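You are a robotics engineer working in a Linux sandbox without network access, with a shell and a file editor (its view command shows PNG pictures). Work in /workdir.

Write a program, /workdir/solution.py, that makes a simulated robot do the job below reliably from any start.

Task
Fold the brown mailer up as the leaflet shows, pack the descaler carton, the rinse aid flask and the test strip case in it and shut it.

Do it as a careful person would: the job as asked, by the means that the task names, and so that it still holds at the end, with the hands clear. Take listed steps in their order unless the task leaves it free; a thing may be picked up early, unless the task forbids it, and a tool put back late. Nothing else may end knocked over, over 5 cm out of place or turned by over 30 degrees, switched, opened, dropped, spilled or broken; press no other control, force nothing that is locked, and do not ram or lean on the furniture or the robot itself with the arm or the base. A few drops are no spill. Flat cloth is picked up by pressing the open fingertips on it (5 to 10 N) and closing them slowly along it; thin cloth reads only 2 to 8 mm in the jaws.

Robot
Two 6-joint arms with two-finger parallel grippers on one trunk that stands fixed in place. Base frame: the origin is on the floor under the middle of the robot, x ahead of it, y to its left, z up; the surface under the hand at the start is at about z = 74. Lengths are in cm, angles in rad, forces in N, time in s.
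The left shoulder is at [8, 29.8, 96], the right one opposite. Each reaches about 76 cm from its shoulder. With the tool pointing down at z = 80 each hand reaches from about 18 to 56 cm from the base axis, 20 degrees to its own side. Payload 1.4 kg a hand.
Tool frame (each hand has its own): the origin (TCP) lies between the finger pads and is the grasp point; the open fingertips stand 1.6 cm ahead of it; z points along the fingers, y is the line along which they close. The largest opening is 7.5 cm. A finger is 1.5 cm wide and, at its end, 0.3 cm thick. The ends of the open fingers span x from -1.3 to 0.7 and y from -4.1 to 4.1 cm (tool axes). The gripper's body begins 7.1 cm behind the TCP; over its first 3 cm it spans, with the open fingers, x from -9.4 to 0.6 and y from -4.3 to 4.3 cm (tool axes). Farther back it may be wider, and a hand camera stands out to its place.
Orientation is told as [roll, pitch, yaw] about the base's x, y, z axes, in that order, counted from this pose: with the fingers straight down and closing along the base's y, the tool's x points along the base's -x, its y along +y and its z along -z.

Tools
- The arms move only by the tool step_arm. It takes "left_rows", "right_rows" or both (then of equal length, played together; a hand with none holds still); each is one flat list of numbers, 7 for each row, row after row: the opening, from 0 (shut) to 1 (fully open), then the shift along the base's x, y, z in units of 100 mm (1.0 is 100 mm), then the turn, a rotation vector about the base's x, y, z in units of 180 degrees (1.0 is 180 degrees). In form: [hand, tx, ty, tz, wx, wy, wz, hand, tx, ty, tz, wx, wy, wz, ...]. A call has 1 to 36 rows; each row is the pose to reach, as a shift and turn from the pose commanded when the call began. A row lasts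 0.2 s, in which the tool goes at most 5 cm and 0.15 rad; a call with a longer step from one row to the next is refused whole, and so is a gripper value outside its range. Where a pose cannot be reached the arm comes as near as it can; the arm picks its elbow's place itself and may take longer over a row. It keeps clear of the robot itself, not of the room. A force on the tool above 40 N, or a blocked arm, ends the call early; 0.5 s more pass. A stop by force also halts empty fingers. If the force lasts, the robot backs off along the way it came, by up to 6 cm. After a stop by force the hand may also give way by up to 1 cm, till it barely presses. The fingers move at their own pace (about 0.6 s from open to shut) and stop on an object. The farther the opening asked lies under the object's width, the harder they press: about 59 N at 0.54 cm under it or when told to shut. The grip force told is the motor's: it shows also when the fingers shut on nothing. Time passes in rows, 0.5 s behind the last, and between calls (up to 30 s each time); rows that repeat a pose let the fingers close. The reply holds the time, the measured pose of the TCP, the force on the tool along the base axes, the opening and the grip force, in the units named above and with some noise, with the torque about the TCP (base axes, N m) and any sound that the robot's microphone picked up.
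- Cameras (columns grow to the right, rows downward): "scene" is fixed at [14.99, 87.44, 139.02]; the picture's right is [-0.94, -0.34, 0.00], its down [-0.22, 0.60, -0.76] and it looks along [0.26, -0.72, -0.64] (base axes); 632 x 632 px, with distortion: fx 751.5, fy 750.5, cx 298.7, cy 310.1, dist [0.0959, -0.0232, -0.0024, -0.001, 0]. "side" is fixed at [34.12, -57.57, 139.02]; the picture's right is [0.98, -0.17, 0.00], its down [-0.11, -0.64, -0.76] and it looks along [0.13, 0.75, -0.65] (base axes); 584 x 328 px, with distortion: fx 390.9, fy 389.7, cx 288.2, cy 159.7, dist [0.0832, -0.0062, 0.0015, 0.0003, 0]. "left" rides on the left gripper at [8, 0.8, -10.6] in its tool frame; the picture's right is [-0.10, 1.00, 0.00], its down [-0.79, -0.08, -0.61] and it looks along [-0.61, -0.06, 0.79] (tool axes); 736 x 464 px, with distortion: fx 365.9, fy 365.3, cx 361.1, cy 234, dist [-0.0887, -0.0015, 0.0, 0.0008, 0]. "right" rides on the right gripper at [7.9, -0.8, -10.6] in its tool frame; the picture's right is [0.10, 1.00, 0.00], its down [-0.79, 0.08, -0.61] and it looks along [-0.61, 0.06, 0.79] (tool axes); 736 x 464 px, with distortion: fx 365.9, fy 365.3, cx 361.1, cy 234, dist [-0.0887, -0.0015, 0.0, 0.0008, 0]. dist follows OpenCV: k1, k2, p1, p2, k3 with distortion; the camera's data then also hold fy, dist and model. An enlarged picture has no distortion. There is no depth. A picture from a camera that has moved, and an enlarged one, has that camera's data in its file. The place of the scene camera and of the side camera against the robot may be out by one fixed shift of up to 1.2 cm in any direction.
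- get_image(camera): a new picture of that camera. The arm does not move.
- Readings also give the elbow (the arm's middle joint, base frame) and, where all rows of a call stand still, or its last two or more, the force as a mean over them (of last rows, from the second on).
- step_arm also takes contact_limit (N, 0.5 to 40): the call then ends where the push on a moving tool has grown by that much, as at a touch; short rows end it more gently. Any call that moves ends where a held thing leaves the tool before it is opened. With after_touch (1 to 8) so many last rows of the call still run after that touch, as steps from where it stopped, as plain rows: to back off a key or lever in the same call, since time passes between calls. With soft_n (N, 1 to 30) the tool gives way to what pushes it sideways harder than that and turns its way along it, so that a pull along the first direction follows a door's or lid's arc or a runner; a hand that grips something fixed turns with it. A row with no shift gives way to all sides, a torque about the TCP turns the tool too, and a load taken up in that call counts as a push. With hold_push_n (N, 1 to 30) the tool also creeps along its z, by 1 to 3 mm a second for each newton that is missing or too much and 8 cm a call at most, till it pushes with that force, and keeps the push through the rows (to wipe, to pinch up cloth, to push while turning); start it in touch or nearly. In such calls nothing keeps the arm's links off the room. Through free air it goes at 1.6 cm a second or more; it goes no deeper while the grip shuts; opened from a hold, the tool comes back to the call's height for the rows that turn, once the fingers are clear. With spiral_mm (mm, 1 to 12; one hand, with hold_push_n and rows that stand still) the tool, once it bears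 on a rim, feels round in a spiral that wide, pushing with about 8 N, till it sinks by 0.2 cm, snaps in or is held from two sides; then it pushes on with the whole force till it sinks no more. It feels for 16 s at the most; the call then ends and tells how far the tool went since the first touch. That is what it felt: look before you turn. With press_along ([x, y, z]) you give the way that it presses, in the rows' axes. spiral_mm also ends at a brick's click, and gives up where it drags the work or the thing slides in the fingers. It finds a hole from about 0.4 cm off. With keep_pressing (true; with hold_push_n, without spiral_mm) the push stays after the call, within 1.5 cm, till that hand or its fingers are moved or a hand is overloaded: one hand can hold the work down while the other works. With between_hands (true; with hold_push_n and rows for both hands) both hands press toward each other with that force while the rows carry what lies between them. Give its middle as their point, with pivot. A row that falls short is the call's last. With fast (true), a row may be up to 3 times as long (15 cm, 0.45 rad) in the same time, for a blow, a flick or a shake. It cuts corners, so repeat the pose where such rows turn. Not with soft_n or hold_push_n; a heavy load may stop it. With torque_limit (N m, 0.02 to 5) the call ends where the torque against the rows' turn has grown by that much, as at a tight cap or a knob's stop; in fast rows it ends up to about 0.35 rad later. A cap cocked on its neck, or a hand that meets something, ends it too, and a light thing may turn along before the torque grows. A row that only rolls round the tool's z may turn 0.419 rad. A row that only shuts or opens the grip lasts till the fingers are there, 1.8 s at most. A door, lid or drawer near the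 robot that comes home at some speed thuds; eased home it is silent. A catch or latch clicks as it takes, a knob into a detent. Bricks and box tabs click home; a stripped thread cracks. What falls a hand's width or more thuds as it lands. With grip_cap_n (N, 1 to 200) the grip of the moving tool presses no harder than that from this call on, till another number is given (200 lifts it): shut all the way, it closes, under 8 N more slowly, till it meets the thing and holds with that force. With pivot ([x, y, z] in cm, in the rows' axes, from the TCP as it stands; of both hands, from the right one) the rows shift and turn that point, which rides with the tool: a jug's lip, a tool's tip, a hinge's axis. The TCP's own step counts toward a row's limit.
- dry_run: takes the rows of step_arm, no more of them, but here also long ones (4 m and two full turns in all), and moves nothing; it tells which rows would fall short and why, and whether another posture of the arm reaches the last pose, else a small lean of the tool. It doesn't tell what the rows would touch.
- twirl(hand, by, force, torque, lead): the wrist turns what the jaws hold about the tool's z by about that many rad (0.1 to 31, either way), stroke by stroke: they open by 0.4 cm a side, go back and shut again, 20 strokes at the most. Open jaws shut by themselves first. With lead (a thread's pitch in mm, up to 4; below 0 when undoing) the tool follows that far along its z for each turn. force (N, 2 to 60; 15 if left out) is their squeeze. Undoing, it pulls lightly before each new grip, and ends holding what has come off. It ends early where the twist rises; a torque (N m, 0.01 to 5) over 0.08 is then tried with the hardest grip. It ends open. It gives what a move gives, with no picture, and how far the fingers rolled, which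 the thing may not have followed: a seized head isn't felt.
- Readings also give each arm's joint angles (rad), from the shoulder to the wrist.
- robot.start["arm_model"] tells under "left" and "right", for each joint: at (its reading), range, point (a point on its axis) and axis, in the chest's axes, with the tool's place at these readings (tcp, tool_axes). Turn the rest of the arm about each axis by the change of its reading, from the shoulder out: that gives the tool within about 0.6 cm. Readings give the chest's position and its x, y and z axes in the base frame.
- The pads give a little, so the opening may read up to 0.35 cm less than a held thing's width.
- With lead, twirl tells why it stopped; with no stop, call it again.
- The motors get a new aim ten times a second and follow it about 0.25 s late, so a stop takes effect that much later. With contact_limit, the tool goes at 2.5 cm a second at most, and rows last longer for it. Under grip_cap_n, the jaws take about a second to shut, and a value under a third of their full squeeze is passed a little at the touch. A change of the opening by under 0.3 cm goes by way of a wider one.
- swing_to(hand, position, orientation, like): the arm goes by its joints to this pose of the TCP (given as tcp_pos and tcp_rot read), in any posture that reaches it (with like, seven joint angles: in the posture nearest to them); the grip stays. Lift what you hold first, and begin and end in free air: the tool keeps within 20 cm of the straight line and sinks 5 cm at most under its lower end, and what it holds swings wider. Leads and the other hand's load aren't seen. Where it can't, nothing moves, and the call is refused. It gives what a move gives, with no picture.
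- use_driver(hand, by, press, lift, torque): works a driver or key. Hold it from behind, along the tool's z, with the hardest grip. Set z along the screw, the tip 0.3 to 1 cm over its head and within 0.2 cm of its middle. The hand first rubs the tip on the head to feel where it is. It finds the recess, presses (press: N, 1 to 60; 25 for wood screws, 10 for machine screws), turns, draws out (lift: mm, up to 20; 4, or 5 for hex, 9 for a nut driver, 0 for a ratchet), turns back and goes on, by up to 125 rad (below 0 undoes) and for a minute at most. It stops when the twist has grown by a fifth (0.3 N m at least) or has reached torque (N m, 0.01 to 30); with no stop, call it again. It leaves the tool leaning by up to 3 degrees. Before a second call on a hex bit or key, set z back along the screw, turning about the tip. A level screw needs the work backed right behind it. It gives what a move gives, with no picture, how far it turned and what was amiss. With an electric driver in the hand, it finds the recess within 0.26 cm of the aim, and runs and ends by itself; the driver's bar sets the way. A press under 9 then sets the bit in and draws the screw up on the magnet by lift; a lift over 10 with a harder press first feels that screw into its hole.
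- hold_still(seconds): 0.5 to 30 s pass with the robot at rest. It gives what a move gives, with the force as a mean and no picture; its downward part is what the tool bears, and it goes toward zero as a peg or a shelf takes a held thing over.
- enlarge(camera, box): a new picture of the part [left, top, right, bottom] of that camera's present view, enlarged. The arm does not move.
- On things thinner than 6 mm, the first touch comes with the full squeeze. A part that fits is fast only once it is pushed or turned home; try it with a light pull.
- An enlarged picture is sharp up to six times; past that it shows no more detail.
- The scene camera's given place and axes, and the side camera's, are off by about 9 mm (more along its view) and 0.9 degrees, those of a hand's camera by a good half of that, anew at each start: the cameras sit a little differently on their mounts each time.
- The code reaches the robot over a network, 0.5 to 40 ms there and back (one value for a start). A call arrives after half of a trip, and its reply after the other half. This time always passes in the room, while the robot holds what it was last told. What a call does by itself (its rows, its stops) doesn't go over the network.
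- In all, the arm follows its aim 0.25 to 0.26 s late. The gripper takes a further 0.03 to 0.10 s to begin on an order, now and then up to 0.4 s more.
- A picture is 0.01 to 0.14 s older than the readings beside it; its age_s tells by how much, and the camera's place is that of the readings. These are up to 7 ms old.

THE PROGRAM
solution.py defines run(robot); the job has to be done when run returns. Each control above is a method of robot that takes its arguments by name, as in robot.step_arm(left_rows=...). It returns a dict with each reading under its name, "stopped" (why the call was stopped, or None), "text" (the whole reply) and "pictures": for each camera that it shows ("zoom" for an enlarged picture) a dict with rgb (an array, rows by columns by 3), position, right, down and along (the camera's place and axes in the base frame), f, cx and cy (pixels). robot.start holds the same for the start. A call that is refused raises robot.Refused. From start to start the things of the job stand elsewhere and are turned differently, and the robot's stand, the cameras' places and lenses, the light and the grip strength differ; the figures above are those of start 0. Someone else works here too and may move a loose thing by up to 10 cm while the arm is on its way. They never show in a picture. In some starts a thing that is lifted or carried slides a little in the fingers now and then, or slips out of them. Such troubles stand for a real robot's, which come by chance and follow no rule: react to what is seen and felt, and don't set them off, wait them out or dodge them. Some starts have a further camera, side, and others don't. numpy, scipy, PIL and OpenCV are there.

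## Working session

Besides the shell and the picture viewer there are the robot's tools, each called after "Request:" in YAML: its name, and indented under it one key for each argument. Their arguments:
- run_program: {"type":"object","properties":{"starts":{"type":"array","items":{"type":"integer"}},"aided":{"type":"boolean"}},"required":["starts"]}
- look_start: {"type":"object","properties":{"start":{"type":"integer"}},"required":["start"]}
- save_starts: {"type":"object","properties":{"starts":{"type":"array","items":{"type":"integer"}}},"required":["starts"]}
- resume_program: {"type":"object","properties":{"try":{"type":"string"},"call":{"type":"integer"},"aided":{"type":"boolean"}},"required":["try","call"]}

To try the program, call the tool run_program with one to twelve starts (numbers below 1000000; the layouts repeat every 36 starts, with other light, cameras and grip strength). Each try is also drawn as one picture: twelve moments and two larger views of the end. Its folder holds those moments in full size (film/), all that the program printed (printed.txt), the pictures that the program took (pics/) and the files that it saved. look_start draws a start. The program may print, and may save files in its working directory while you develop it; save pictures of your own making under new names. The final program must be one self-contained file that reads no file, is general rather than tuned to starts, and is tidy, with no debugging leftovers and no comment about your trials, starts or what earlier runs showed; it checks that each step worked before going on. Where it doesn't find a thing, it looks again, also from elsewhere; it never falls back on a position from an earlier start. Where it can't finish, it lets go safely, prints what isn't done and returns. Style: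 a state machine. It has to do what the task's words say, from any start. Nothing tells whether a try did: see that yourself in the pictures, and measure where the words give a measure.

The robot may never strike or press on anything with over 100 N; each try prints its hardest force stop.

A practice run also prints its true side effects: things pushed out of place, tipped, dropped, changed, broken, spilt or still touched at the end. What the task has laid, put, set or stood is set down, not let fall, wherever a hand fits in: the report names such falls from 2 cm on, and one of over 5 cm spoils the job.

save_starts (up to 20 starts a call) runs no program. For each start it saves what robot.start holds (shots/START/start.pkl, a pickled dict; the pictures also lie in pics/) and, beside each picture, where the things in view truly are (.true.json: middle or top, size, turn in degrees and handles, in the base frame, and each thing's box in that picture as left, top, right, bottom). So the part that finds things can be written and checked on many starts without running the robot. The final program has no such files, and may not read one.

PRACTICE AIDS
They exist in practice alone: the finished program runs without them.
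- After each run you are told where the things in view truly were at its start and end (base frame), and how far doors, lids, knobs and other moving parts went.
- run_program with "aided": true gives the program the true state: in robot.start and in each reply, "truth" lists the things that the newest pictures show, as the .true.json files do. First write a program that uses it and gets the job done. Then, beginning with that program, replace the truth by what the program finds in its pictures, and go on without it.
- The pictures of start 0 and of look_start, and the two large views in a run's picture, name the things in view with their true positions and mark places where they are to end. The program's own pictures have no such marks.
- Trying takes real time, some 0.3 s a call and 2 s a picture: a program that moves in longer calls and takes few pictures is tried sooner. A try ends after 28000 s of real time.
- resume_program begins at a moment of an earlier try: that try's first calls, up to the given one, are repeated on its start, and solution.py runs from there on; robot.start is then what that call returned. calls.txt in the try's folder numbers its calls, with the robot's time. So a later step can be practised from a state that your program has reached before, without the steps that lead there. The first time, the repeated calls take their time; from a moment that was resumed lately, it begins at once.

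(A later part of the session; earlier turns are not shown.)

```bash
cd /workdir; ls; ls dev sim; wc -l dev/*.py sim/*.py
```

```text
data
dev
pics
runs
shots
sim
solution.py
start0
view
dev:
base.py
e1.py
e10.py
e11.py
e12.py
e13.py
e14.py
e15.py
e16.py
e17.py
e18.py
e19.py
e2.py
e20.py
e21.py
e22.py
e23.py
e24.py
e25.py
e26.py
e27.py
e28.py
e3.py
e4.py
e5.py
e6.py
e7.py
e8.py
e9.py
f1.py
kin.py
mk.py
mont.py
p1.py
p2.py
p3.py
p4.py
p5.py
survey.py
t.py
tap.py
v1.py

sim:
cal.py
fing.py
go.py
lay.py
model.py
outline.py
robot.py
run
t1.py
t2.py
t3.py
t4.py
t5.py
t6.py
t7.py
t8.py
t9.py
top.py
   198 dev/base.py
    32 dev/e1.py
    10 dev/e10.py
    19 dev/e11.py
    12 dev/e12.py
     8 dev/e13.py
    27 dev/e14.py
     7 dev/e15.py
    27 dev/e16.py
     7 dev/e17.py
    16 dev/e18.py
    11 dev/e19.py
    22 dev/e2.py
    16 dev/e20.py
     8 dev/e21.py
     9 dev/e22.py
    21 dev/e23.py
    28 dev/e24.py
    26 dev/e25.py
    23 dev/e26.py
    20 dev/e27.py
    36 dev/e28.py
    27 dev/e3.py
    30 dev/e4.py
    18 dev/e5.py
     9 dev/e6.py
     7 dev/e7.py
    13 dev/e8.py
    25 dev/e9.py
     9 dev/f1.py
    19 dev/kin.py
     6 dev/mk.py
    21 dev/mont.py
    52 dev/p1.py
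    93 dev/p2.py
    95 dev/p3.py
    63 dev/p4.py
   148 dev/p5.py
    12 dev/survey.py
    13 dev/t.py
    19 dev/tap.py
    79 dev/v1.py
    41 sim/cal.py
    21 sim/fing.py
    10 sim/go.py
    11 sim/lay.py
    72 sim/model.py
    16 sim/outline.py
   146 sim/robot.py
    13 sim/t1.py
     6 sim/t2.py
    13 sim/t3.py
    37 sim/t4.py
    15 sim/t5.py
     7 sim/t6.py
    16 sim/t7.py
     6 sim/t8.py
     9 sim/t9.py
    13 sim/top.py
  1793 total
```

```bash
cd /workdir; cat dev/base.py
```

```text
import numpy as np, cv2, pickle, time
from scipy.spatial.transform import Rotation as Ro
np.set_printoptions(precision=2,suppress=True,linewidth=170)
D=np.pi/180
A=lambda *v: np.array(v,float)
def rot(v): return Ro.from_rotvec(np.asarray(v,float)).as_matrix()
def rvec(R): return Ro.from_matrix(R).as_rotvec()
def Rx(a): return rot([a*D,0,0])
def Ry(a): return rot([0,a*D,0])
def Rz(a): return rot([0,0,a*D])
def unit(v): v=np.asarray(v,float); return v/np.linalg.norm(v)
DOWN=np.diag([-1.,1,-1])
def from_rpy(r): return Ro.from_euler('xyz',r).as_matrix()@DOWN
def to_rpy(R): return Ro.from_matrix(R@DOWN).as_euler('xyz')
def aim(z,tail):
    z=unit(z); x=-np.asarray(tail,float); x=unit(x-z*(x@z)); return np.c_[x,np.cross(z,x),z]
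HANDS=('left','right')
SIDE={'left':1,'right':-1}
LO=A(-2.58,-1.53,0.04,-1.535,0.04,-2.058); HI=A(3.01,2.05,3.05,1.535,3.10,2.058)
FORE=np.hypot(24.5,6.0); FORE_A=np.arctan2(6.0,24.5)
def ik(h,p,R):
    """six joint angles (mirror-free signs as read) or None"""
    sg=SIDE[h]; W=p-4.4*R[:,0]-16.63*R[:,2]-A(6,30*sg,96)
    a=np.arctan2(W[1],W[0]); u=A(np.cos(a),np.sin(a),0); n=A(-u[1],u[0],0)
    z=R[:,2]; b=np.arcsin(np.clip(z@n,-1,1)); ph=np.arctan2(-(z@u),-z[2])
    r=np.hypot(W[0],W[1])-2+7.4*np.sin(ph); e=W[2]+7.4*np.cos(ph); d=np.hypot(r,e)
    c=(d*d+26.4**2-FORE**2)/(2*d*26.4)
    if abs(c)>1: return None
    q2=np.arctan2(r,e)-np.arccos(c)
    q3=np.arctan2(r-26.4*np.sin(q2),e-26.4*np.cos(q2))+FORE_A-q2
    R5=rot(A(0,0,a))@rot(A(0,ph,0))@rot(A(b,0,0))@DOWN; M=R5.T@R
    g=np.arctan2(M[1,0],M[0,0])
    return A(-sg*a,q2,q3,ph+np.pi-q2-q3,np.pi/2+sg*b,-sg*g)
def fk(h,q):
    sg=SIDE[h]; a=-sg*q[0]; ph=q[1]+q[2]+q[3]-np.pi; Y=rot(A(0,0,a))
    f=q[1]+q[2]-FORE_A
    W=A(2+26.4*np.sin(q[1])+FORE*np.sin(f)-7.4*np.sin(ph),0,26.4*np.cos(q[1])+FORE*np.cos(f)-7.4*np.cos(ph))
    R=Y@rot(A(0,ph,0))@rot(A(sg*(q[4]-np.pi/2),0,0))@DOWN@rot(A(0,0,-sg*q[5]))
    return A(6,30*sg,96)+Y@W+4.4*R[:,0]+16.63*R[:,2],R
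def margin(h,p,R):
    q=ik(h,p,R)
    return -9 if q is None else min((q-LO).min(),(HI-q).min(),q[2]-FORE_A-0.2)
KP=A(80,80,80,10,10,10)
class Rig:
    def __init__(s,robot):
        s.robot=robot; s.r=robot.start; s.log=[]; s.quiet=False
        if 'left_tcp_pos' not in s.r: s.r=robot.hold_still(seconds=0.5)
        s.off={h:np.zeros(6) for h in HANDS}; s.cap={h:200 for h in HANDS}
        s.cmd={h:s.read(h) for h in HANDS}; s.des=dict(s.cmd); s.grip={h:min(1,s.r[h+'_gripper_width']/7.5) for h in HANDS}
        s.band={h:np.array([[-.25,-1.3,-1.0,-.9,-.6,-.6],[.25,1.3,.8,.9,.6,.6]])*D for h in HANDS}
        s.dirn={h:np.zeros(6) for h in HANDS}; s.push={h:np.zeros(6) for h in HANDS}
    def read(s,h): return A(*s.r[h+'_tcp_pos']),from_rpy(s.r[h+'_tcp_rot'])
    def pose(s,h): return fk(h,s.q(h))
    def force(s,h): return A(*s.r[h+'_force'])
    def q(s,h): return np.delete(A(*s.r[h+'_joint angles']),2)+s.off[h]
    def comp(s,h,q,w=None):
        w=s.push[h] if w is None else w
        if w.any(): q=q+(jac(h,q).T@A(*(w[:3]/100),*w[3:]))/KP
        lo,hi=s.band[h]; return fk(h,np.clip(q-s.off[h]+(lo+hi)/2+(hi-lo)/2*s.dirn[h],LO,HI))
    def send(s,seq,kw={}):
        hs=list(seq); N=len(seq[hs[0]])
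        for a in range(0,N,36):
            args={}
            for h in hs:
                p0,R0=s.cmd[h]
                args[h+'_rows']=[float(x) for p,R,g in seq[h][a:a+36] for x in (min(1,max(0,g)),*((p-p0)/10),*(rvec(R@R0.T)/np.pi))]
            s.r=s.robot.step_arm(**args,**kw)
            for h in hs:
                p,R,g=seq[h][a:a+36][-1]; s.cmd[h]=(p,R); s.grip[h]=g
            s.log.append((s.r['t'],{h:(s.cmd[h],s.des[h],s.q(h),A(*s.force(h),*s.r[h+'_torque'])) for h in HANDS}))
            extra=[l for l in s.r['text'].split('\n') if not l.startswith(('t:','left_','right_','chest','left joints','right joints','stops so far'))]
            if extra: print('  !!',s.r['t'],' | '.join(extra))
            if s.r['stopped']:
                for h in HANDS: s.sync(h)
                return False
            if 'out of reach' in s.r['text']:
                for h in hs:
                    try: s.r=s.robot.swing_to(hand=h,position=s.r[h+'_tcp_pos'],orientation=s.r[h+'_tcp_rot'],like=s.r[h+'_joint angles']); print('  resync',s.r['t'])
                    except s.robot.Refused as e: print('  resync refused',e)
                    s.sync(h)
                return False
        return True
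    def sync(s,h): s.cmd[h]=s.read(h); s.des[h]=s.pose(h); s.dirn[h][:]=0; s.push[h]=np.zeros(6)
    def play(s,step=2.5,turn=0.1,hold=0,kw={},free=False,**paths):
        """paths: hand -> list of (p,R,grip), same length; played together"""
        hs=list(paths); seq={h:[] for h in hs}; last={h:(*s.des[h],s.grip[h],s.push[h]) for h in hs}
        for k in range(len(paths[hs[0]])):
            n=1; tg={}
            for h in hs:
                p,R,g,w=(*paths[h][k],np.zeros(6))[:4]; p0,R0,g0,w0=last[h]
                tg[h]=(p0 if p is None else np.asarray(p,float),R0 if R is None else R,g0 if g is None else g,w0 if w is None else w)
                n=max(n,int(np.ceil(np.linalg.norm(tg[h][3][:3]-w0[:3])/4-1e-6)))
                n=max(n,int(np.ceil(np.linalg.norm(tg[h][0]-p0)/step-1e-6)),int(np.ceil(np.linalg.norm(rvec(tg[h][1]@R0.T))/turn-1e-6)))
            for h in hs:
                p,R,g,f=tg[h]; p0,R0,g0,f0=last[h]; w=rvec(R@R0.T)
                for i in range(1,n+1): seq[h].append((p0+(p-p0)*i/n,rot(w*i/n)@R0,g0+(g-g0)*i/n,f0+(f-f0)*i/n))
                last[h]=tg[h]
        for h in hs:
            for p,R,g,f in seq[h]:
                if margin(h,p,R)<0: raise RuntimeError('out of reach %s %s %s'%(h,p,ik(h,p,R)))
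        out={}; q_before={h:s.q(h) for h in hs}
        for h in hs:
            q0=ik(h,*s.des[h]); out[h]=[]
            for p,R,g,f in seq[h]:
                q=ik(h,p,R); s.dirn[h]=np.clip(s.dirn[h]+np.clip((q-q0)/(0.15*D),-1,1),-1,1); q0=q
                out[h].append((*s.comp(h,q,f),g))
            out[h]+=[out[h][-1]]*hold
            s.des[h]=seq[h][-1][:2]; s.push[h]=seq[h][-1][3]
        ok=s.send(out,kw)
        if ok and free:
            for h in hs: s.learn(h,q_before[h])
        return ok
    def learn(s,h,q0):
        q=s.q(h); e=ik(h,*s.cmd[h])+s.off[h]-q
        for j in range(6):
            d=s.dirn[h][j]
            if abs(d)>0.99 and ((q[j]-q0[j])*d>0.1*D or (e[j]-s.band[h][int(d>0),j])*d>0) and abs(e[j])<2.5*D:
                s.band[h][int(d>0),j]+=0.6*(e[j]-s.band[h][int(d>0),j])
    def dry(s,**paths):
        args={}
        for h in paths:
            p0,R0=s.cmd[h]; args[h+'_rows']=[float(x) for p,R,g in paths[h] for x in (g,*((p-p0)/10),*(rvec(R@R0.T)/np.pi))]
        return s.robot.dry_run(**args)['text']
    def go(s,h,p=None,R=None,g=None,**k): return s.play(**{h:[(p,R,g,None)]},**k)
    def travel(s,h,p,R,g=None,**k):
        q0=ik(h,*s.des[h]); q1=ik(h,p,R)
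        if margin(h,p,R)<0: raise RuntimeError('out of reach %s %s %s'%(h,p,q1))
        n=int(max(np.abs(q1-q0).max()/0.11,np.linalg.norm(p-s.des[h][0])/3.5))+1
        return s.play(**{h:[(*fk(h,q0+(q1-q0)*i/n),g) for i in range(1,n+1)]},step=4.4,turn=0.135,**k)
    def err(s,h):
        pm,Rm=s.pose(h); p,R=s.des[h]; return p-pm,rvec(R@Rm.T)
    def settle(s,*hs,tol=0.15,n=4):
        for i in range(n):
            todo=[h for h in hs if np.linalg.norm(s.err(h)[0])>tol]
            if not todo: break
            q0={h:s.q(h) for h in todo}; seq={}
            for h in todo:
                q=ik(h,*s.des[h]); e=q-q0[h]
                s.dirn[h]=np.where(abs(e)>A(.06,.08,.08,.15,.15,.4)*D,np.sign(e),s.dirn[h]*0.5)
                seq[h]=[(*s.comp(h,q),s.grip[h])]*2
            s.send(seq)
            for h in todo: s.learn(h,q0[h])
    def show(s,h,tag=''):
        p,R=s.pose(h); e,w=s.err(h); print(tag,'t%.1f'%s.r['t'],h[0],'p',p,'err',e,'w',np.round(w/D,1),'F',s.force(h),'g',s.r[h+'_gripper_width'])
    def pic(s,c):
        r=s.robot.get_image(camera=c); s.truth=r.get('truth'); return r['pictures'][c]
    def zoom(s,c,P,rad):
        k=s.robot.start['pictures'].get(c) or s.pic(c)
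        q=np.asarray(P)-k['position']; z=q@k['along']
        u=k['cx']+k['f']*q@k['right']/z; v=k['cy']+k['f']*q@k['down']/z; d=k['f']*rad/z
        H,W=k['rgb'].shape[:2]
        r=s.robot.enlarge(camera=c,box=[int(max(u-d,0)),int(max(v-d,0)),int(min(u+d,W)),int(min(v+d,H))]); s.truth=r.get('truth')
        return r['pictures']['zoom']
def things(r):
    t=r['truth'] if isinstance(r,dict) and 'truth' in r else r
    if isinstance(t,dict): t=t['things']
    return {x['name'].replace('brown mailer ','').replace('brown ',''):x for x in t}
def angles(r):
    T=things(r); m=T.get('mailer')
    ab=lambda n:''.join(w[0] for w in n.split()).upper()
    return (('%s y%s t%s '%(m['centre'],m['yaw'],m['tilt'])) if m else '')+' '.join('%s=%.0f'%(ab(n),T[n]['now']) for n in sorted(T) if 'now' in T[n])

class Frame:
    def __init__(s,c,yaw): s.c=A(c[0],c[1],74.0); s.R=Rz(yaw); s.yaw=yaw
    def P(s,*v): return s.c+s.R@A(*v)
    def V(s,*v): return s.R@A(*v)
    def tool(s,tip,z,tail,g=0,off=(0,0,1.6),f=(0,0,0)):
        R=aim(s.V(*z),s.V(*tail)); F=s.V(*f); return s.P(*tip)-R@A(*off),R,g,A(*F,*np.cross(R@A(*off)/100,F))
def truth_frame(r):
    m=things(r)['mailer']; return Frame(m['centre'],m['yaw'])
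sn=lambda a:np.sin(a*D); cs=lambda a:np.cos(a*D)
def project(k,P):
    q=np.asarray(P,float)-k['position']; z=q@k['along']; z=np.where(z>0.5,z,np.nan)
    x=q@k['right']/z; y=q@k['down']/z
    if 'dist' in k:
        k1,k2,p1,p2,k3=k['dist']; r2=x*x+y*y; r2=np.where(r2<2.2,r2,np.nan); s=1+r2*(k1+r2*(k2+r2*k3))
        x,y=x*s+2*p1*x*y+p2*(r2+2*x*x),y*s+p1*(r2+2*y*y)+2*p2*x*y
    return np.stack([k['cx']+k['f']*x,k['cy']+k.get('fy',k['f'])*y],-1)
def rays(k,uv):
    uv=np.asarray(uv,float); x=(uv[...,0]-k['cx'])/k['f']; y=(uv[...,1]-k['cy'])/k.get('fy',k['f'])
    if 'dist' in k:
        k1,k2,p1,p2,k3=k['dist']; a,b=x,y
        for _ in range(8):
            r2=x*x+y*y; s=1+r2*(k1+r2*(k2+r2*k3))
            x,y=(a-2*p1*x*y-p2*(r2+2*x*x))/s,(b-p1*(r2+2*y*y)-2*p2*x*y)/s
    return x[...,None]*k['right']+y[...,None]*k['down']+k['along']
def on_plane(k,uv,z):
    d=rays(k,uv); return k['position']+d*((z-k['position'][2])/d[...,2])[...,None]
def sample(k,P):
    uv=np.nan_to_num(project(k,P),nan=-99).astype(np.float32)
    return cv2.remap(k['rgb'],uv[...,0],uv[...,1],cv2.INTER_LINEAR)
def jac(h,q,off=(0,0,0)):
    """6x6: tip velocity (cm) and turn (rad) per joint rad"""
    p0,R0=fk(h,q); J=np.zeros((6,6))
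    for j in range(6):
        d=np.zeros(6); d[j]=1e-5; p,R=fk(h,q+d)
        J[:3,j]=(p+R@A(*off)-p0-R0@A(*off))/1e-5; J[3:,j]=rvec(R@R0.T)/1e-5
    return J
```

```bash
cd /workdir; cat dev/p5.py; cat dev/f1.py
```

```text
from itertools import product
X,Y,Z=np.eye(3)
HAND={1:'right',-1:'left'}
OTHER={'left':'right','right':'left'}
def way(o,a): return o*cs(a)+Z*sn(a)
def W(tip,z,tail,g=0,f=(0,0,0),jaw=None,lean=0):
    """waypoint in the box frame; jaw: direction of the finger whose tip is placed"""
    R=aim(z,tail)@Ry(-lean); off=A(0.6*np.clip(lean/8,-1,1),0 if jaw is None else np.sign(R[:,1]@jaw)*3.75*g,1.6)
    return A(*tip)-R@off,R,g,A(*f,*np.cross(R@off/100,f))
def world(F,path): return [(F.c+F.R@p,F.R@R,g,A(*F.R@w[:3],*F.R@w[3:])) for p,R,g,w in path]
def turned(path,about,Q,shift=0): return [(about+Q@(p-about)+shift,Q@R,g,A(*Q@w[:3],*Q@w[3:])) for p,R,g,w in path]
def loaded(w,f,m=(0,0,0)): return w[0],w[1],w[2],A(*f,*m)
def opened(w,g): return w[0],w[1],g,w[3]
def drawn(w,d,g=None): return w[0]-d*w[1][:,2],w[1],w[2] if g is None else g,np.zeros(6)
def raised(w,d,g=None): return w[0]+d*Z,w[1],w[2] if g is None else g,np.zeros(6)
FINGER=np.array([(-0.2,0.2,0.7,0.9),(-1.2,0.3,-1.7,1.8),(-1.4,0.9,-4.6,2.2),(-5,0.7,-5,1.8),(-8,0.3,-6,1.5)])
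BODY=np.array([(x,y,-8,2.0) for x in (-1,-7.8) for y in (-2.8,0,2.8)]+[(-4.4,y,-8.8,2.2) for y in (-3.4,3.4)]+[(-4.4,0,z,3.3) for z in (-11.5,-15.5,-19)]+[(1,0,-13,1),(4.5,0,-12.5,1),(8.5,0,-11.3,1.9)])
def balls(h,p,R,g,q=None):
    q=ik(h,p,R) if q is None else q; a=-SIDE[h]*q[0]; u=A(np.cos(a),np.sin(a),0); d=lambda t:u*np.sin(t)+Z*np.cos(t)
    B=np.vstack([(FINGER+(0,3.75*g,0,0))*(1,k,1,1) for k in (1,-1)]+[BODY]); B[:,:3]=p+B[:,:3]@R.T
    S=A(6,30*SIDE[h],96)+2*u; E=S+26.4*d(q[1]); J=E+FORE*d(q[1]+q[2]-FORE_A); ph=q[1]+q[2]+q[3]-np.pi; Wc=J-7.4*d(ph); n=d(ph+np.pi/2); K=E+6*d(q[1]+q[2]-np.pi/2)
    arm=[(*(Wc+4.5*n),3.8),(*J,4.6)]+[(*(K+(J-K)*t),4.0) for t in (0.05,0.25,0.45,0.65,0.82)]+[(*E,5.0)]+[(*(S+(E-S)*t),4.2) for t in (0.5,0.75)]
    return np.vstack([B,arm])
def gap(B,C): return (np.linalg.norm(B[:,None,:3]-C[None,:,:3],axis=2)-B[:,None,3]-C[None,:,3]).min()
def room(B): return min((np.hypot(np.maximum(B[:-3,0]-15,0),np.maximum(B[:-3,2]-89,0))-B[:-3,3]).min(),(B[10:,2]-B[10:,3]).min()-74)
def ease(h,path):
    """how easily the hand follows a path (above 0: it can), and the room it sweeps"""
    m=1; swept=[]
    for p,R,g,w in path:
        q=ik(h,p,R); m=min(m,(margin(h,p,R)-0.03)/0.25,-1 if q is None else (q[2]-FORE_A-0.4)/0.5)
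        if m<0: return m-1,None
        swept.append(balls(h,p,R,g)); m=min(m,(room(swept[-1])-0.8)/3)
    return m,np.vstack(swept)
def pry(H,o,L,tail,lean,top=28,N=21):
    a0=max(L+0.7-7.5,-0.5); wide=L+0.7-a0; P=H+o*a0+0.3*Z
    def w(a,width,up=0,f=0,edge=0):
        p,R,g,F=W(P+up*Z,-way(o,a+90),tail,width/7.5,-f*Z,-o,lean); F[3:]+=np.cross(o*0.07,-edge*Z); return p,R,g,F
    sq=lambda w,by=1.0:opened(w,w[2]-by/7.5)
    return dict(over=[w(-2,wide,6),w(-2,wide,0.9)],press=[w(-2,wide,0,3),w(-2.3,wide,0,N,2)],close=[sq(w(-2.3,L-a0,0,N,2))],
        lift=[sq(w(a,L-a0*cs(a),0,N,-a/20)) for a in np.linspace(0,top,5)[1:]],leave=[w(top,7.5,0,N),w(top,7.5,0.3,2),w(top-4,7.5,2),w(top/2,7.5,6)])
def wedge(H,o,L,tail,lean,t,top,k,a0=10,pre=5.5,rest=88):
    r=L-1.2; k=1.2*k; shut=t>22; full=0 if shut else 7.5; H=H+0.3*o*shut
    def w(a,r,width,f=(0,0,0),up=0,t=t): return W(H+way(o,a)*r+(0.15+up)*Z+0.15*way(o,a-90)*min(1,a/60),-way(o,90-t),tail,width/7.5,f,o,lean)
    def at(a):
        e=90-t; bite=np.interp(a,(a0,35,70),(L*sn(a0)-0.3,L*sn(a0)-0.3,L-r)); Ft=k*(0.47*a+5)*D/(L/100 if a<e else r/100)
        f=Ft*way(o,a+90)-np.interp(a,(30,70,100,140),(pre,3,2.5,1))*way(o,a); wd=np.interp(a,(20,80),(full,0.4*full))
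        if a<e: return W(H+0.15*Z+way(o,a)*L-bite*way(o,e-12*shut),-way(o,e),tail,wd/7.5,f,o,lean)
        return w(a,r,wd,f)
    low=0.15 if t>4 else 0.35; first=at(a0)
    return dict(over=[w(0,L+1,full,up=6),w(0,L+1,full,up=low+0.1)],meet=[raised(first,0),first],lift=[at(a) for a in np.arange(a0+10,91,10)],
        fold=[at(a) for a in np.linspace(100,top,6)],back=[at(a) for a in np.linspace(top,rest+10,4)[1:]]+[loaded(at(rest),(0,0,0))])
def holder(P,tail,lean,tilt=0,g=1,f=25):
    z=-way(np.cross(tail,Z),90+tilt); w=lambda up,f=0:W(A(*P,0.3+up),z,tail,g,-f*Z,lean=lean)
    return dict(over=[w(11),w(0.8)],press=[w(0,3),w(0,3),w(0,f)],leave=[w(0),w(1.5),w(11)])
def clamp(P,z,tail,lean): return W(P,z,tail,0,lean=lean)
def flat(m): return [w for part in m.values() for w in part]
def ends(m): return [w for part in m.values() for w in (part[0],part[len(part)//2],part[-1])]
FLAP={'front wall':(A(0,-5.39,0),-Y,6.91,0.317),'right lid wing':(A(8.72,18.3,0),X,6.0,0.16),'left lid wing':(A(-8.72,18.3,0),-X,6.0,0.16),
      'right inner wall':(A(17.41,0,0),X,6.89,0.086),'left inner wall':(A(-17.41,0,0),-X,6.89,0.086)}
def ranked(F,options):
    out=[]
    for h,m,cost,tag in options:
        e,B=ease(h,world(F,ends(m)))
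        if e>0: out.append((e-cost,h,m,B,tag))
    return sorted(out,key=lambda x:-x[0])
def plan_pry(F,name,hands=HANDS):
    H,o,L,k=FLAP[name]; n=np.cross(Z,o)
    return ranked(F,((h,pry(H+d*n,o,L,sg*n,lean,top),abs(lean)/60+(30-top)/12,(d,sg,lean,top)) for h in hands for d in ((-7,-3.5,3.5,7) if 'front' in name else (0,)) for sg in (1,-1) for lean in (-14,0,12,22,30) for top in (26,30)))
def plan_wedge(F,name,top,spots,hands=HANDS):
    H,o,L,k=FLAP[name]; n=np.cross(Z,o); best=None
    for h in hands:
        push=ranked(F,((h,wedge(H+d*n,o,L,sg*n,lean,t,top,k),abs(lean)/100+max(0,20-t+12*(t>22))/50,(d,sg,lean,t)) for d in ((-7,-3.5,3.5,7) if 'front' in name else (0,)) for sg in (1,-1) for lean in (-15,0,15,28) for t in (0,10,20,25,32)))[:20]
        hold=ranked(F,((OTHER[h],holder(P,Rz(a)@X,lean),c,(P,a,lean)) for P,c in spots for a in range(0,360,45) for lean in (-20,0,18,30)))
        for a in push:
            for b in hold:
                sc=min(a[0],b[0])+0.2*(a[0]+b[0])-abs((A(*b[4][0],0)-H)@n-a[4][0])/25
                if best and sc<best[0]: continue
                g=gap(a[3],balls(b[1],*world(F,b[2]['press'])[0][:3])); sc-=max(0,6-g)/5
                if g>3.5 and (not best or sc>best[0]): best=(sc,a,b,g)
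    return best
BASE_SPOTS=[((x,y),0) for x in (-7,-3.5,0,3.5,7) for y in (-1,1)]
class Job:
    def __init__(s,robot):
        s.G=Rig(robot); s.robot=robot; s.F=truth_frame(s.G.r); s.held={}; s.ang={}; s.shots=True; s.sim=type(getattr(robot,'_r',robot)).__name__=='Sim'
    def look(s,h=None):
        if not s.sim and ('mailer' not in things(s.G.r) or h=='all'):
            s.note(); s.G.zoom('side',s.F.P(0,3,3),12); s.G.r['truth']=s.G.truth
        s.F=truth_frame(s.G.r); s.note()
    def note(s): s.ang.update({n:t['now'] for n,t in things(s.G.r).items() if 'now' in t})
    def mark(s,tag,h=None):
        r=s.G.r; s.note(); print('%-9s'%tag,'t%.0f'%r['t'],' '.join(w for w in angles(r).split() if not w.endswith(('=0','=-0','=1','=-1'))),*(['| e',s.F.R.T@s.G.err(h)[0],'w',np.round(s.F.R.T@s.G.err(h)[1]/D),'F',np.round(s.F.R.T@s.G.force(h)),'g',r[h+'_gripper_width'],r[h+'_gripper_force']] if h else []))
        if s.sim: s.robot.snap(tag); s.robot.report()
    def shot(s,cams=('side',),at=(0,5,5),rad=22):
        if not s.sim and s.shots:
            for c in cams: s.G.zoom(c,s.F.P(*at),rad)
    def move(s,h,path,**k): return s.G.play(**{h:world(s.F,path)},**k)
    def wait(s,t): s.G.r=s.robot.hold_still(seconds=t)
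    def park(s,h):
        p,R=s.G.des[h]; s.G.go(h,A(p[0],p[1],max(p[2],88)),R); s.G.travel(h,A(30,36*SIDE[h],96),DOWN)
    def over(s,h,w,z=87):
        (p,R,g,_),=world(s.F,[w]); s.G.travel(h,A(p[0],p[1],max(p[2],z)),R,g)
    def hold(s,h,m):
        s.over(h,m['over'][0]); s.move(h,m['over'],step=2,hold=1,free=True); s.move(h,m['press'],step=0.4); s.held[h]=m
    def let_go(s,h): s.move(h,s.held.pop(h)['leave'],step=1.5)
    def pry(s,name,hands=HANDS):
        sc,h,m,B,tag=plan_pry(s.F,name,hands)[0]; print('pry',name,h,tag,round(sc,2))
        s.over(h,m['over'][0]); s.move(h,m['over'],hold=1,free=True); s.G.settle(h); s.move(h,m['press'],step=0.4,hold=1); s.mark('pressed',h)
        s.move(h,m['close'],hold=4,kw=dict(grip_cap_n=13)); s.mark('pinched',h); s.move(h,m['lift'],step=2,turn=0.1,hold=8); s.mark('tilted',h)
        s.move(h,m['leave'],step=1.5,kw=dict(grip_cap_n=200)); s.look(h); s.mark('pried'); return h
    def wedge(s,name,top,spots,hands=HANDS,wait=10):
        sc,a,b,g=plan_wedge(s.F,name,top,spots,hands); print('wedge',name,a[1],a[4],'hold',b[4],'gap %.1f score %.2f'%(g,sc)); h,m=a[1:3]
        s.park(h); s.hold(b[1],b[2]); s.over(h,m['over'][0]); s.move(h,m['over'],hold=1,free=True); s.G.settle(h); s.mark('beside',h)
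        s.move(h,m['meet'],step=0.5,hold=1); s.mark('met',h); s.move(h,m['lift'][:3],step=1); s.mark('lifting',h); s.move(h,m['lift'][3:],step=1); s.mark('lifted',h)
        if top>100: s.move(h,m['fold'],step=1); s.mark('folded',h); s.wait(wait); s.mark('held',h); s.move(h,m['back'],step=1.5); s.mark('eased',h)
        return h,m
    def carry(s,h,grip,c,yaw):
        F0=s.F; n=int(max(abs(yaw-F0.yaw)/6,np.linalg.norm(A(*c)-F0.c[:2])/1.5))+2
        Fs=[Frame(F0.c[:2]+(A(*c)-F0.c[:2])*u,F0.yaw+(yaw-F0.yaw)*u) for u in np.linspace(0,1,n)]
        s.G.play(**{h:[world(F,[raised(grip,0.4)])[0] for F in Fs]+world(Fs[-1],[grip])},turn=0.13,hold=1); s.F=Fs[-1]; s.G.settle(h); s.mark('carried',h)
def ear(k,j,wall0=84,wall=89):
    """k: right/left, j: back/front"""
    H=A(k*9.49,j*5.39,0.15); top=149 if j>0 else 155
    def w(e,g=0,m=0,wall=wall,e_at=None,r=3.4,out=0):
        up=way(j*Y,wall); n=way(j*Y,wall+90); d=k*X*cs(e)+n*sn(e); d2=d if e_at is None else k*X*cs(e_at)+n*sn(e_at)
        p,R,g,_=W(H+r*d2+4.6*up-out*n,-up,-j*d,g,lean=22*(j>0)); return p,R,g,A(0,0,0,*(m*0.128*(0.47*e+5)*D*np.cross(d,-k*X*sn(e)+n*cs(e))))
    e0=0 if j>0 else 22
    first=w(e0,0.45,0,wall0,0,3.2,0.2*(j<0))
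    return dict(over=[raised(first,7),first],shut=[w(e0+8,0.3,0,wall0),w(e0+8,0,0,wall0)],fold=[w(e,0,1) for e in np.linspace(e0+20,top,12)],back=[w(e,0,(e-90)/70) for e in np.linspace(top,92,6)[1:]],leave=[w(92,0.25),w(92,0.25),raised(w(92,0.25),7)])
def side_point(k,a,b,r):
    o=k*X; return A(k*9.82,-0.4,0.15)+6.91*way(o,a)+0.68*way(o,a+b/2)+r*way(o,a+b)+0.15*way(o,a+b-90)
def roll(k,lean=22):
    o=k*X
    def w(a,b,r,t,width,f=(0,0,0),back=0): return W(side_point(k,a,b,r)+back*o,-way(o,90-t),Y,width/7.5,f,-o,lean)
    def edge(a,b,bite,pre):
        return W(side_point(k,a,b,6.89)+0.3*o-bite*way(o,70),-way(o,58),Y,0,-pre*way(o,a+b/2)+1.5*way(o,a+b+90),-o,lean)
    start=W(A(k*25.5,-0.4,0.4),-way(o,58),Y,0,lean=lean)
    return dict(over=[raised(start,6),start],meet=[edge(0,11,0.9,2.5)],lift=[edge(8,18,0.9,3),edge(16,24,1.0,2.5),edge(26,30,1.8,2),edge(36,36,3.2,1)],
      curl=[w(46,44,3.3,33,0,-2.5*o,0.3),w(60,50,3.3,35,0,-3*o,0.3),w(74,58,3.3,38,3,3*way(o,215),0.2),w(84,72,3.3,38,7.5,3*way(o,225)),w(90,88,3.3,36,7.5,3*way(o,240))],
      home=[w(91,90,3.3,34,4.5,-2*Z)],down=[w(91,b,3.3,t,(0.68*sn(b/2)+3.3*sn(b)-0.15*cs(b)+0.1)/cs(t)-0.35,-f*Z) for b,t,f in ((110,26,3),(130,17,3),(150,8,2),(168,2,1))],
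      shut=[w(90,180,3.5,0,0.98),opened(w(90,180,3.5,0,0.98),0)],leave=[opened(w(90,180,3.5,0,0.98),0.35),raised(w(90,180,3.5,0,0.98),8,0.35)])
def do_ear(s,k,j):
    h=HAND[k]; m=ear(k,j,s.ang['back wall' if j>0 else 'front wall']); s.over(h,m['over'][0],90); s.move(h,m['over'],hold=1,free=True); s.G.settle(h); s.move(h,m['shut'],hold=3); s.mark('ear held',h)
    s.move(h,m['fold'][:6],turn=0.13); s.mark('ear half',h); s.move(h,m['fold'][6:],turn=0.13); s.mark('ear over',h); s.wait(6.5+1.5*j); s.move(h,m['back'],turn=0.13); s.mark('ear back',h); s.move(h,m['leave']); s.mark('ear free')
def do_side(s,k):
    h=HAND[k]; m=roll(k); s.over(h,m['over'][0],88); s.move(h,m['over'],hold=1,free=True); s.G.settle(h); s.move(h,m['meet'],step=0.5,hold=1); s.mark('met',h)
    for part in ('lift','curl','home','down'):
        for w in m[part]: s.move(h,[w],step=1); s.mark(part,h)
    s.move(h,m['shut'],hold=4); s.mark('shut',h); s.shot(at=(0,0,4),rad=16); s.move(h,m['leave'],hold=1); s.mark('left')
def fine(s,tag,h):
    s.note(); a=s.ang; n=h+' '; O,T,I=a[n+'outer wall'],a[n+'wall top'],a[n+'inner wall']
    x=9.82+6.91*cs(O)+0.68*cs(O+T)+7.06*cs(O+T+I); z=0.15+6.91*sn(O)+0.68*sn(O+T)+7.06*sn(O+T+I); r=s.G.r
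    print('%-9s t%.0f O%.1f T%.1f I%.1f tab x%.2f z%.2f'%(tag,r['t'],O,T,I,x,z),'BW',a['back wall'],'FW',a['front wall'],'e',s.F.R.T@s.G.err(h)[0],'F',np.round(s.F.R.T@s.G.force(h)),'g',r[h+'_gripper_width'],r[h+'_gripper_force'])
def straddle(k,width,z,t=0,f=(0,0,0),x=9.97):
    return W(A(k*x,-0.4,z),-way(k*X,90-t),Y,width/7.5,f,k*X,22)
def notch(k,t,width,push=0,z=3.9,inward=2):
    o=k*X; p,R,g,_=W(A(k*9.97,-0.4,z),-way(o,90-t),Y,width/7.5,jaw=o,lean=22); f=-push*Z-inward*o
    return p,R,g,A(*f,*np.cross((A(k*9.4,-0.4,7)-p)/100,f))
```

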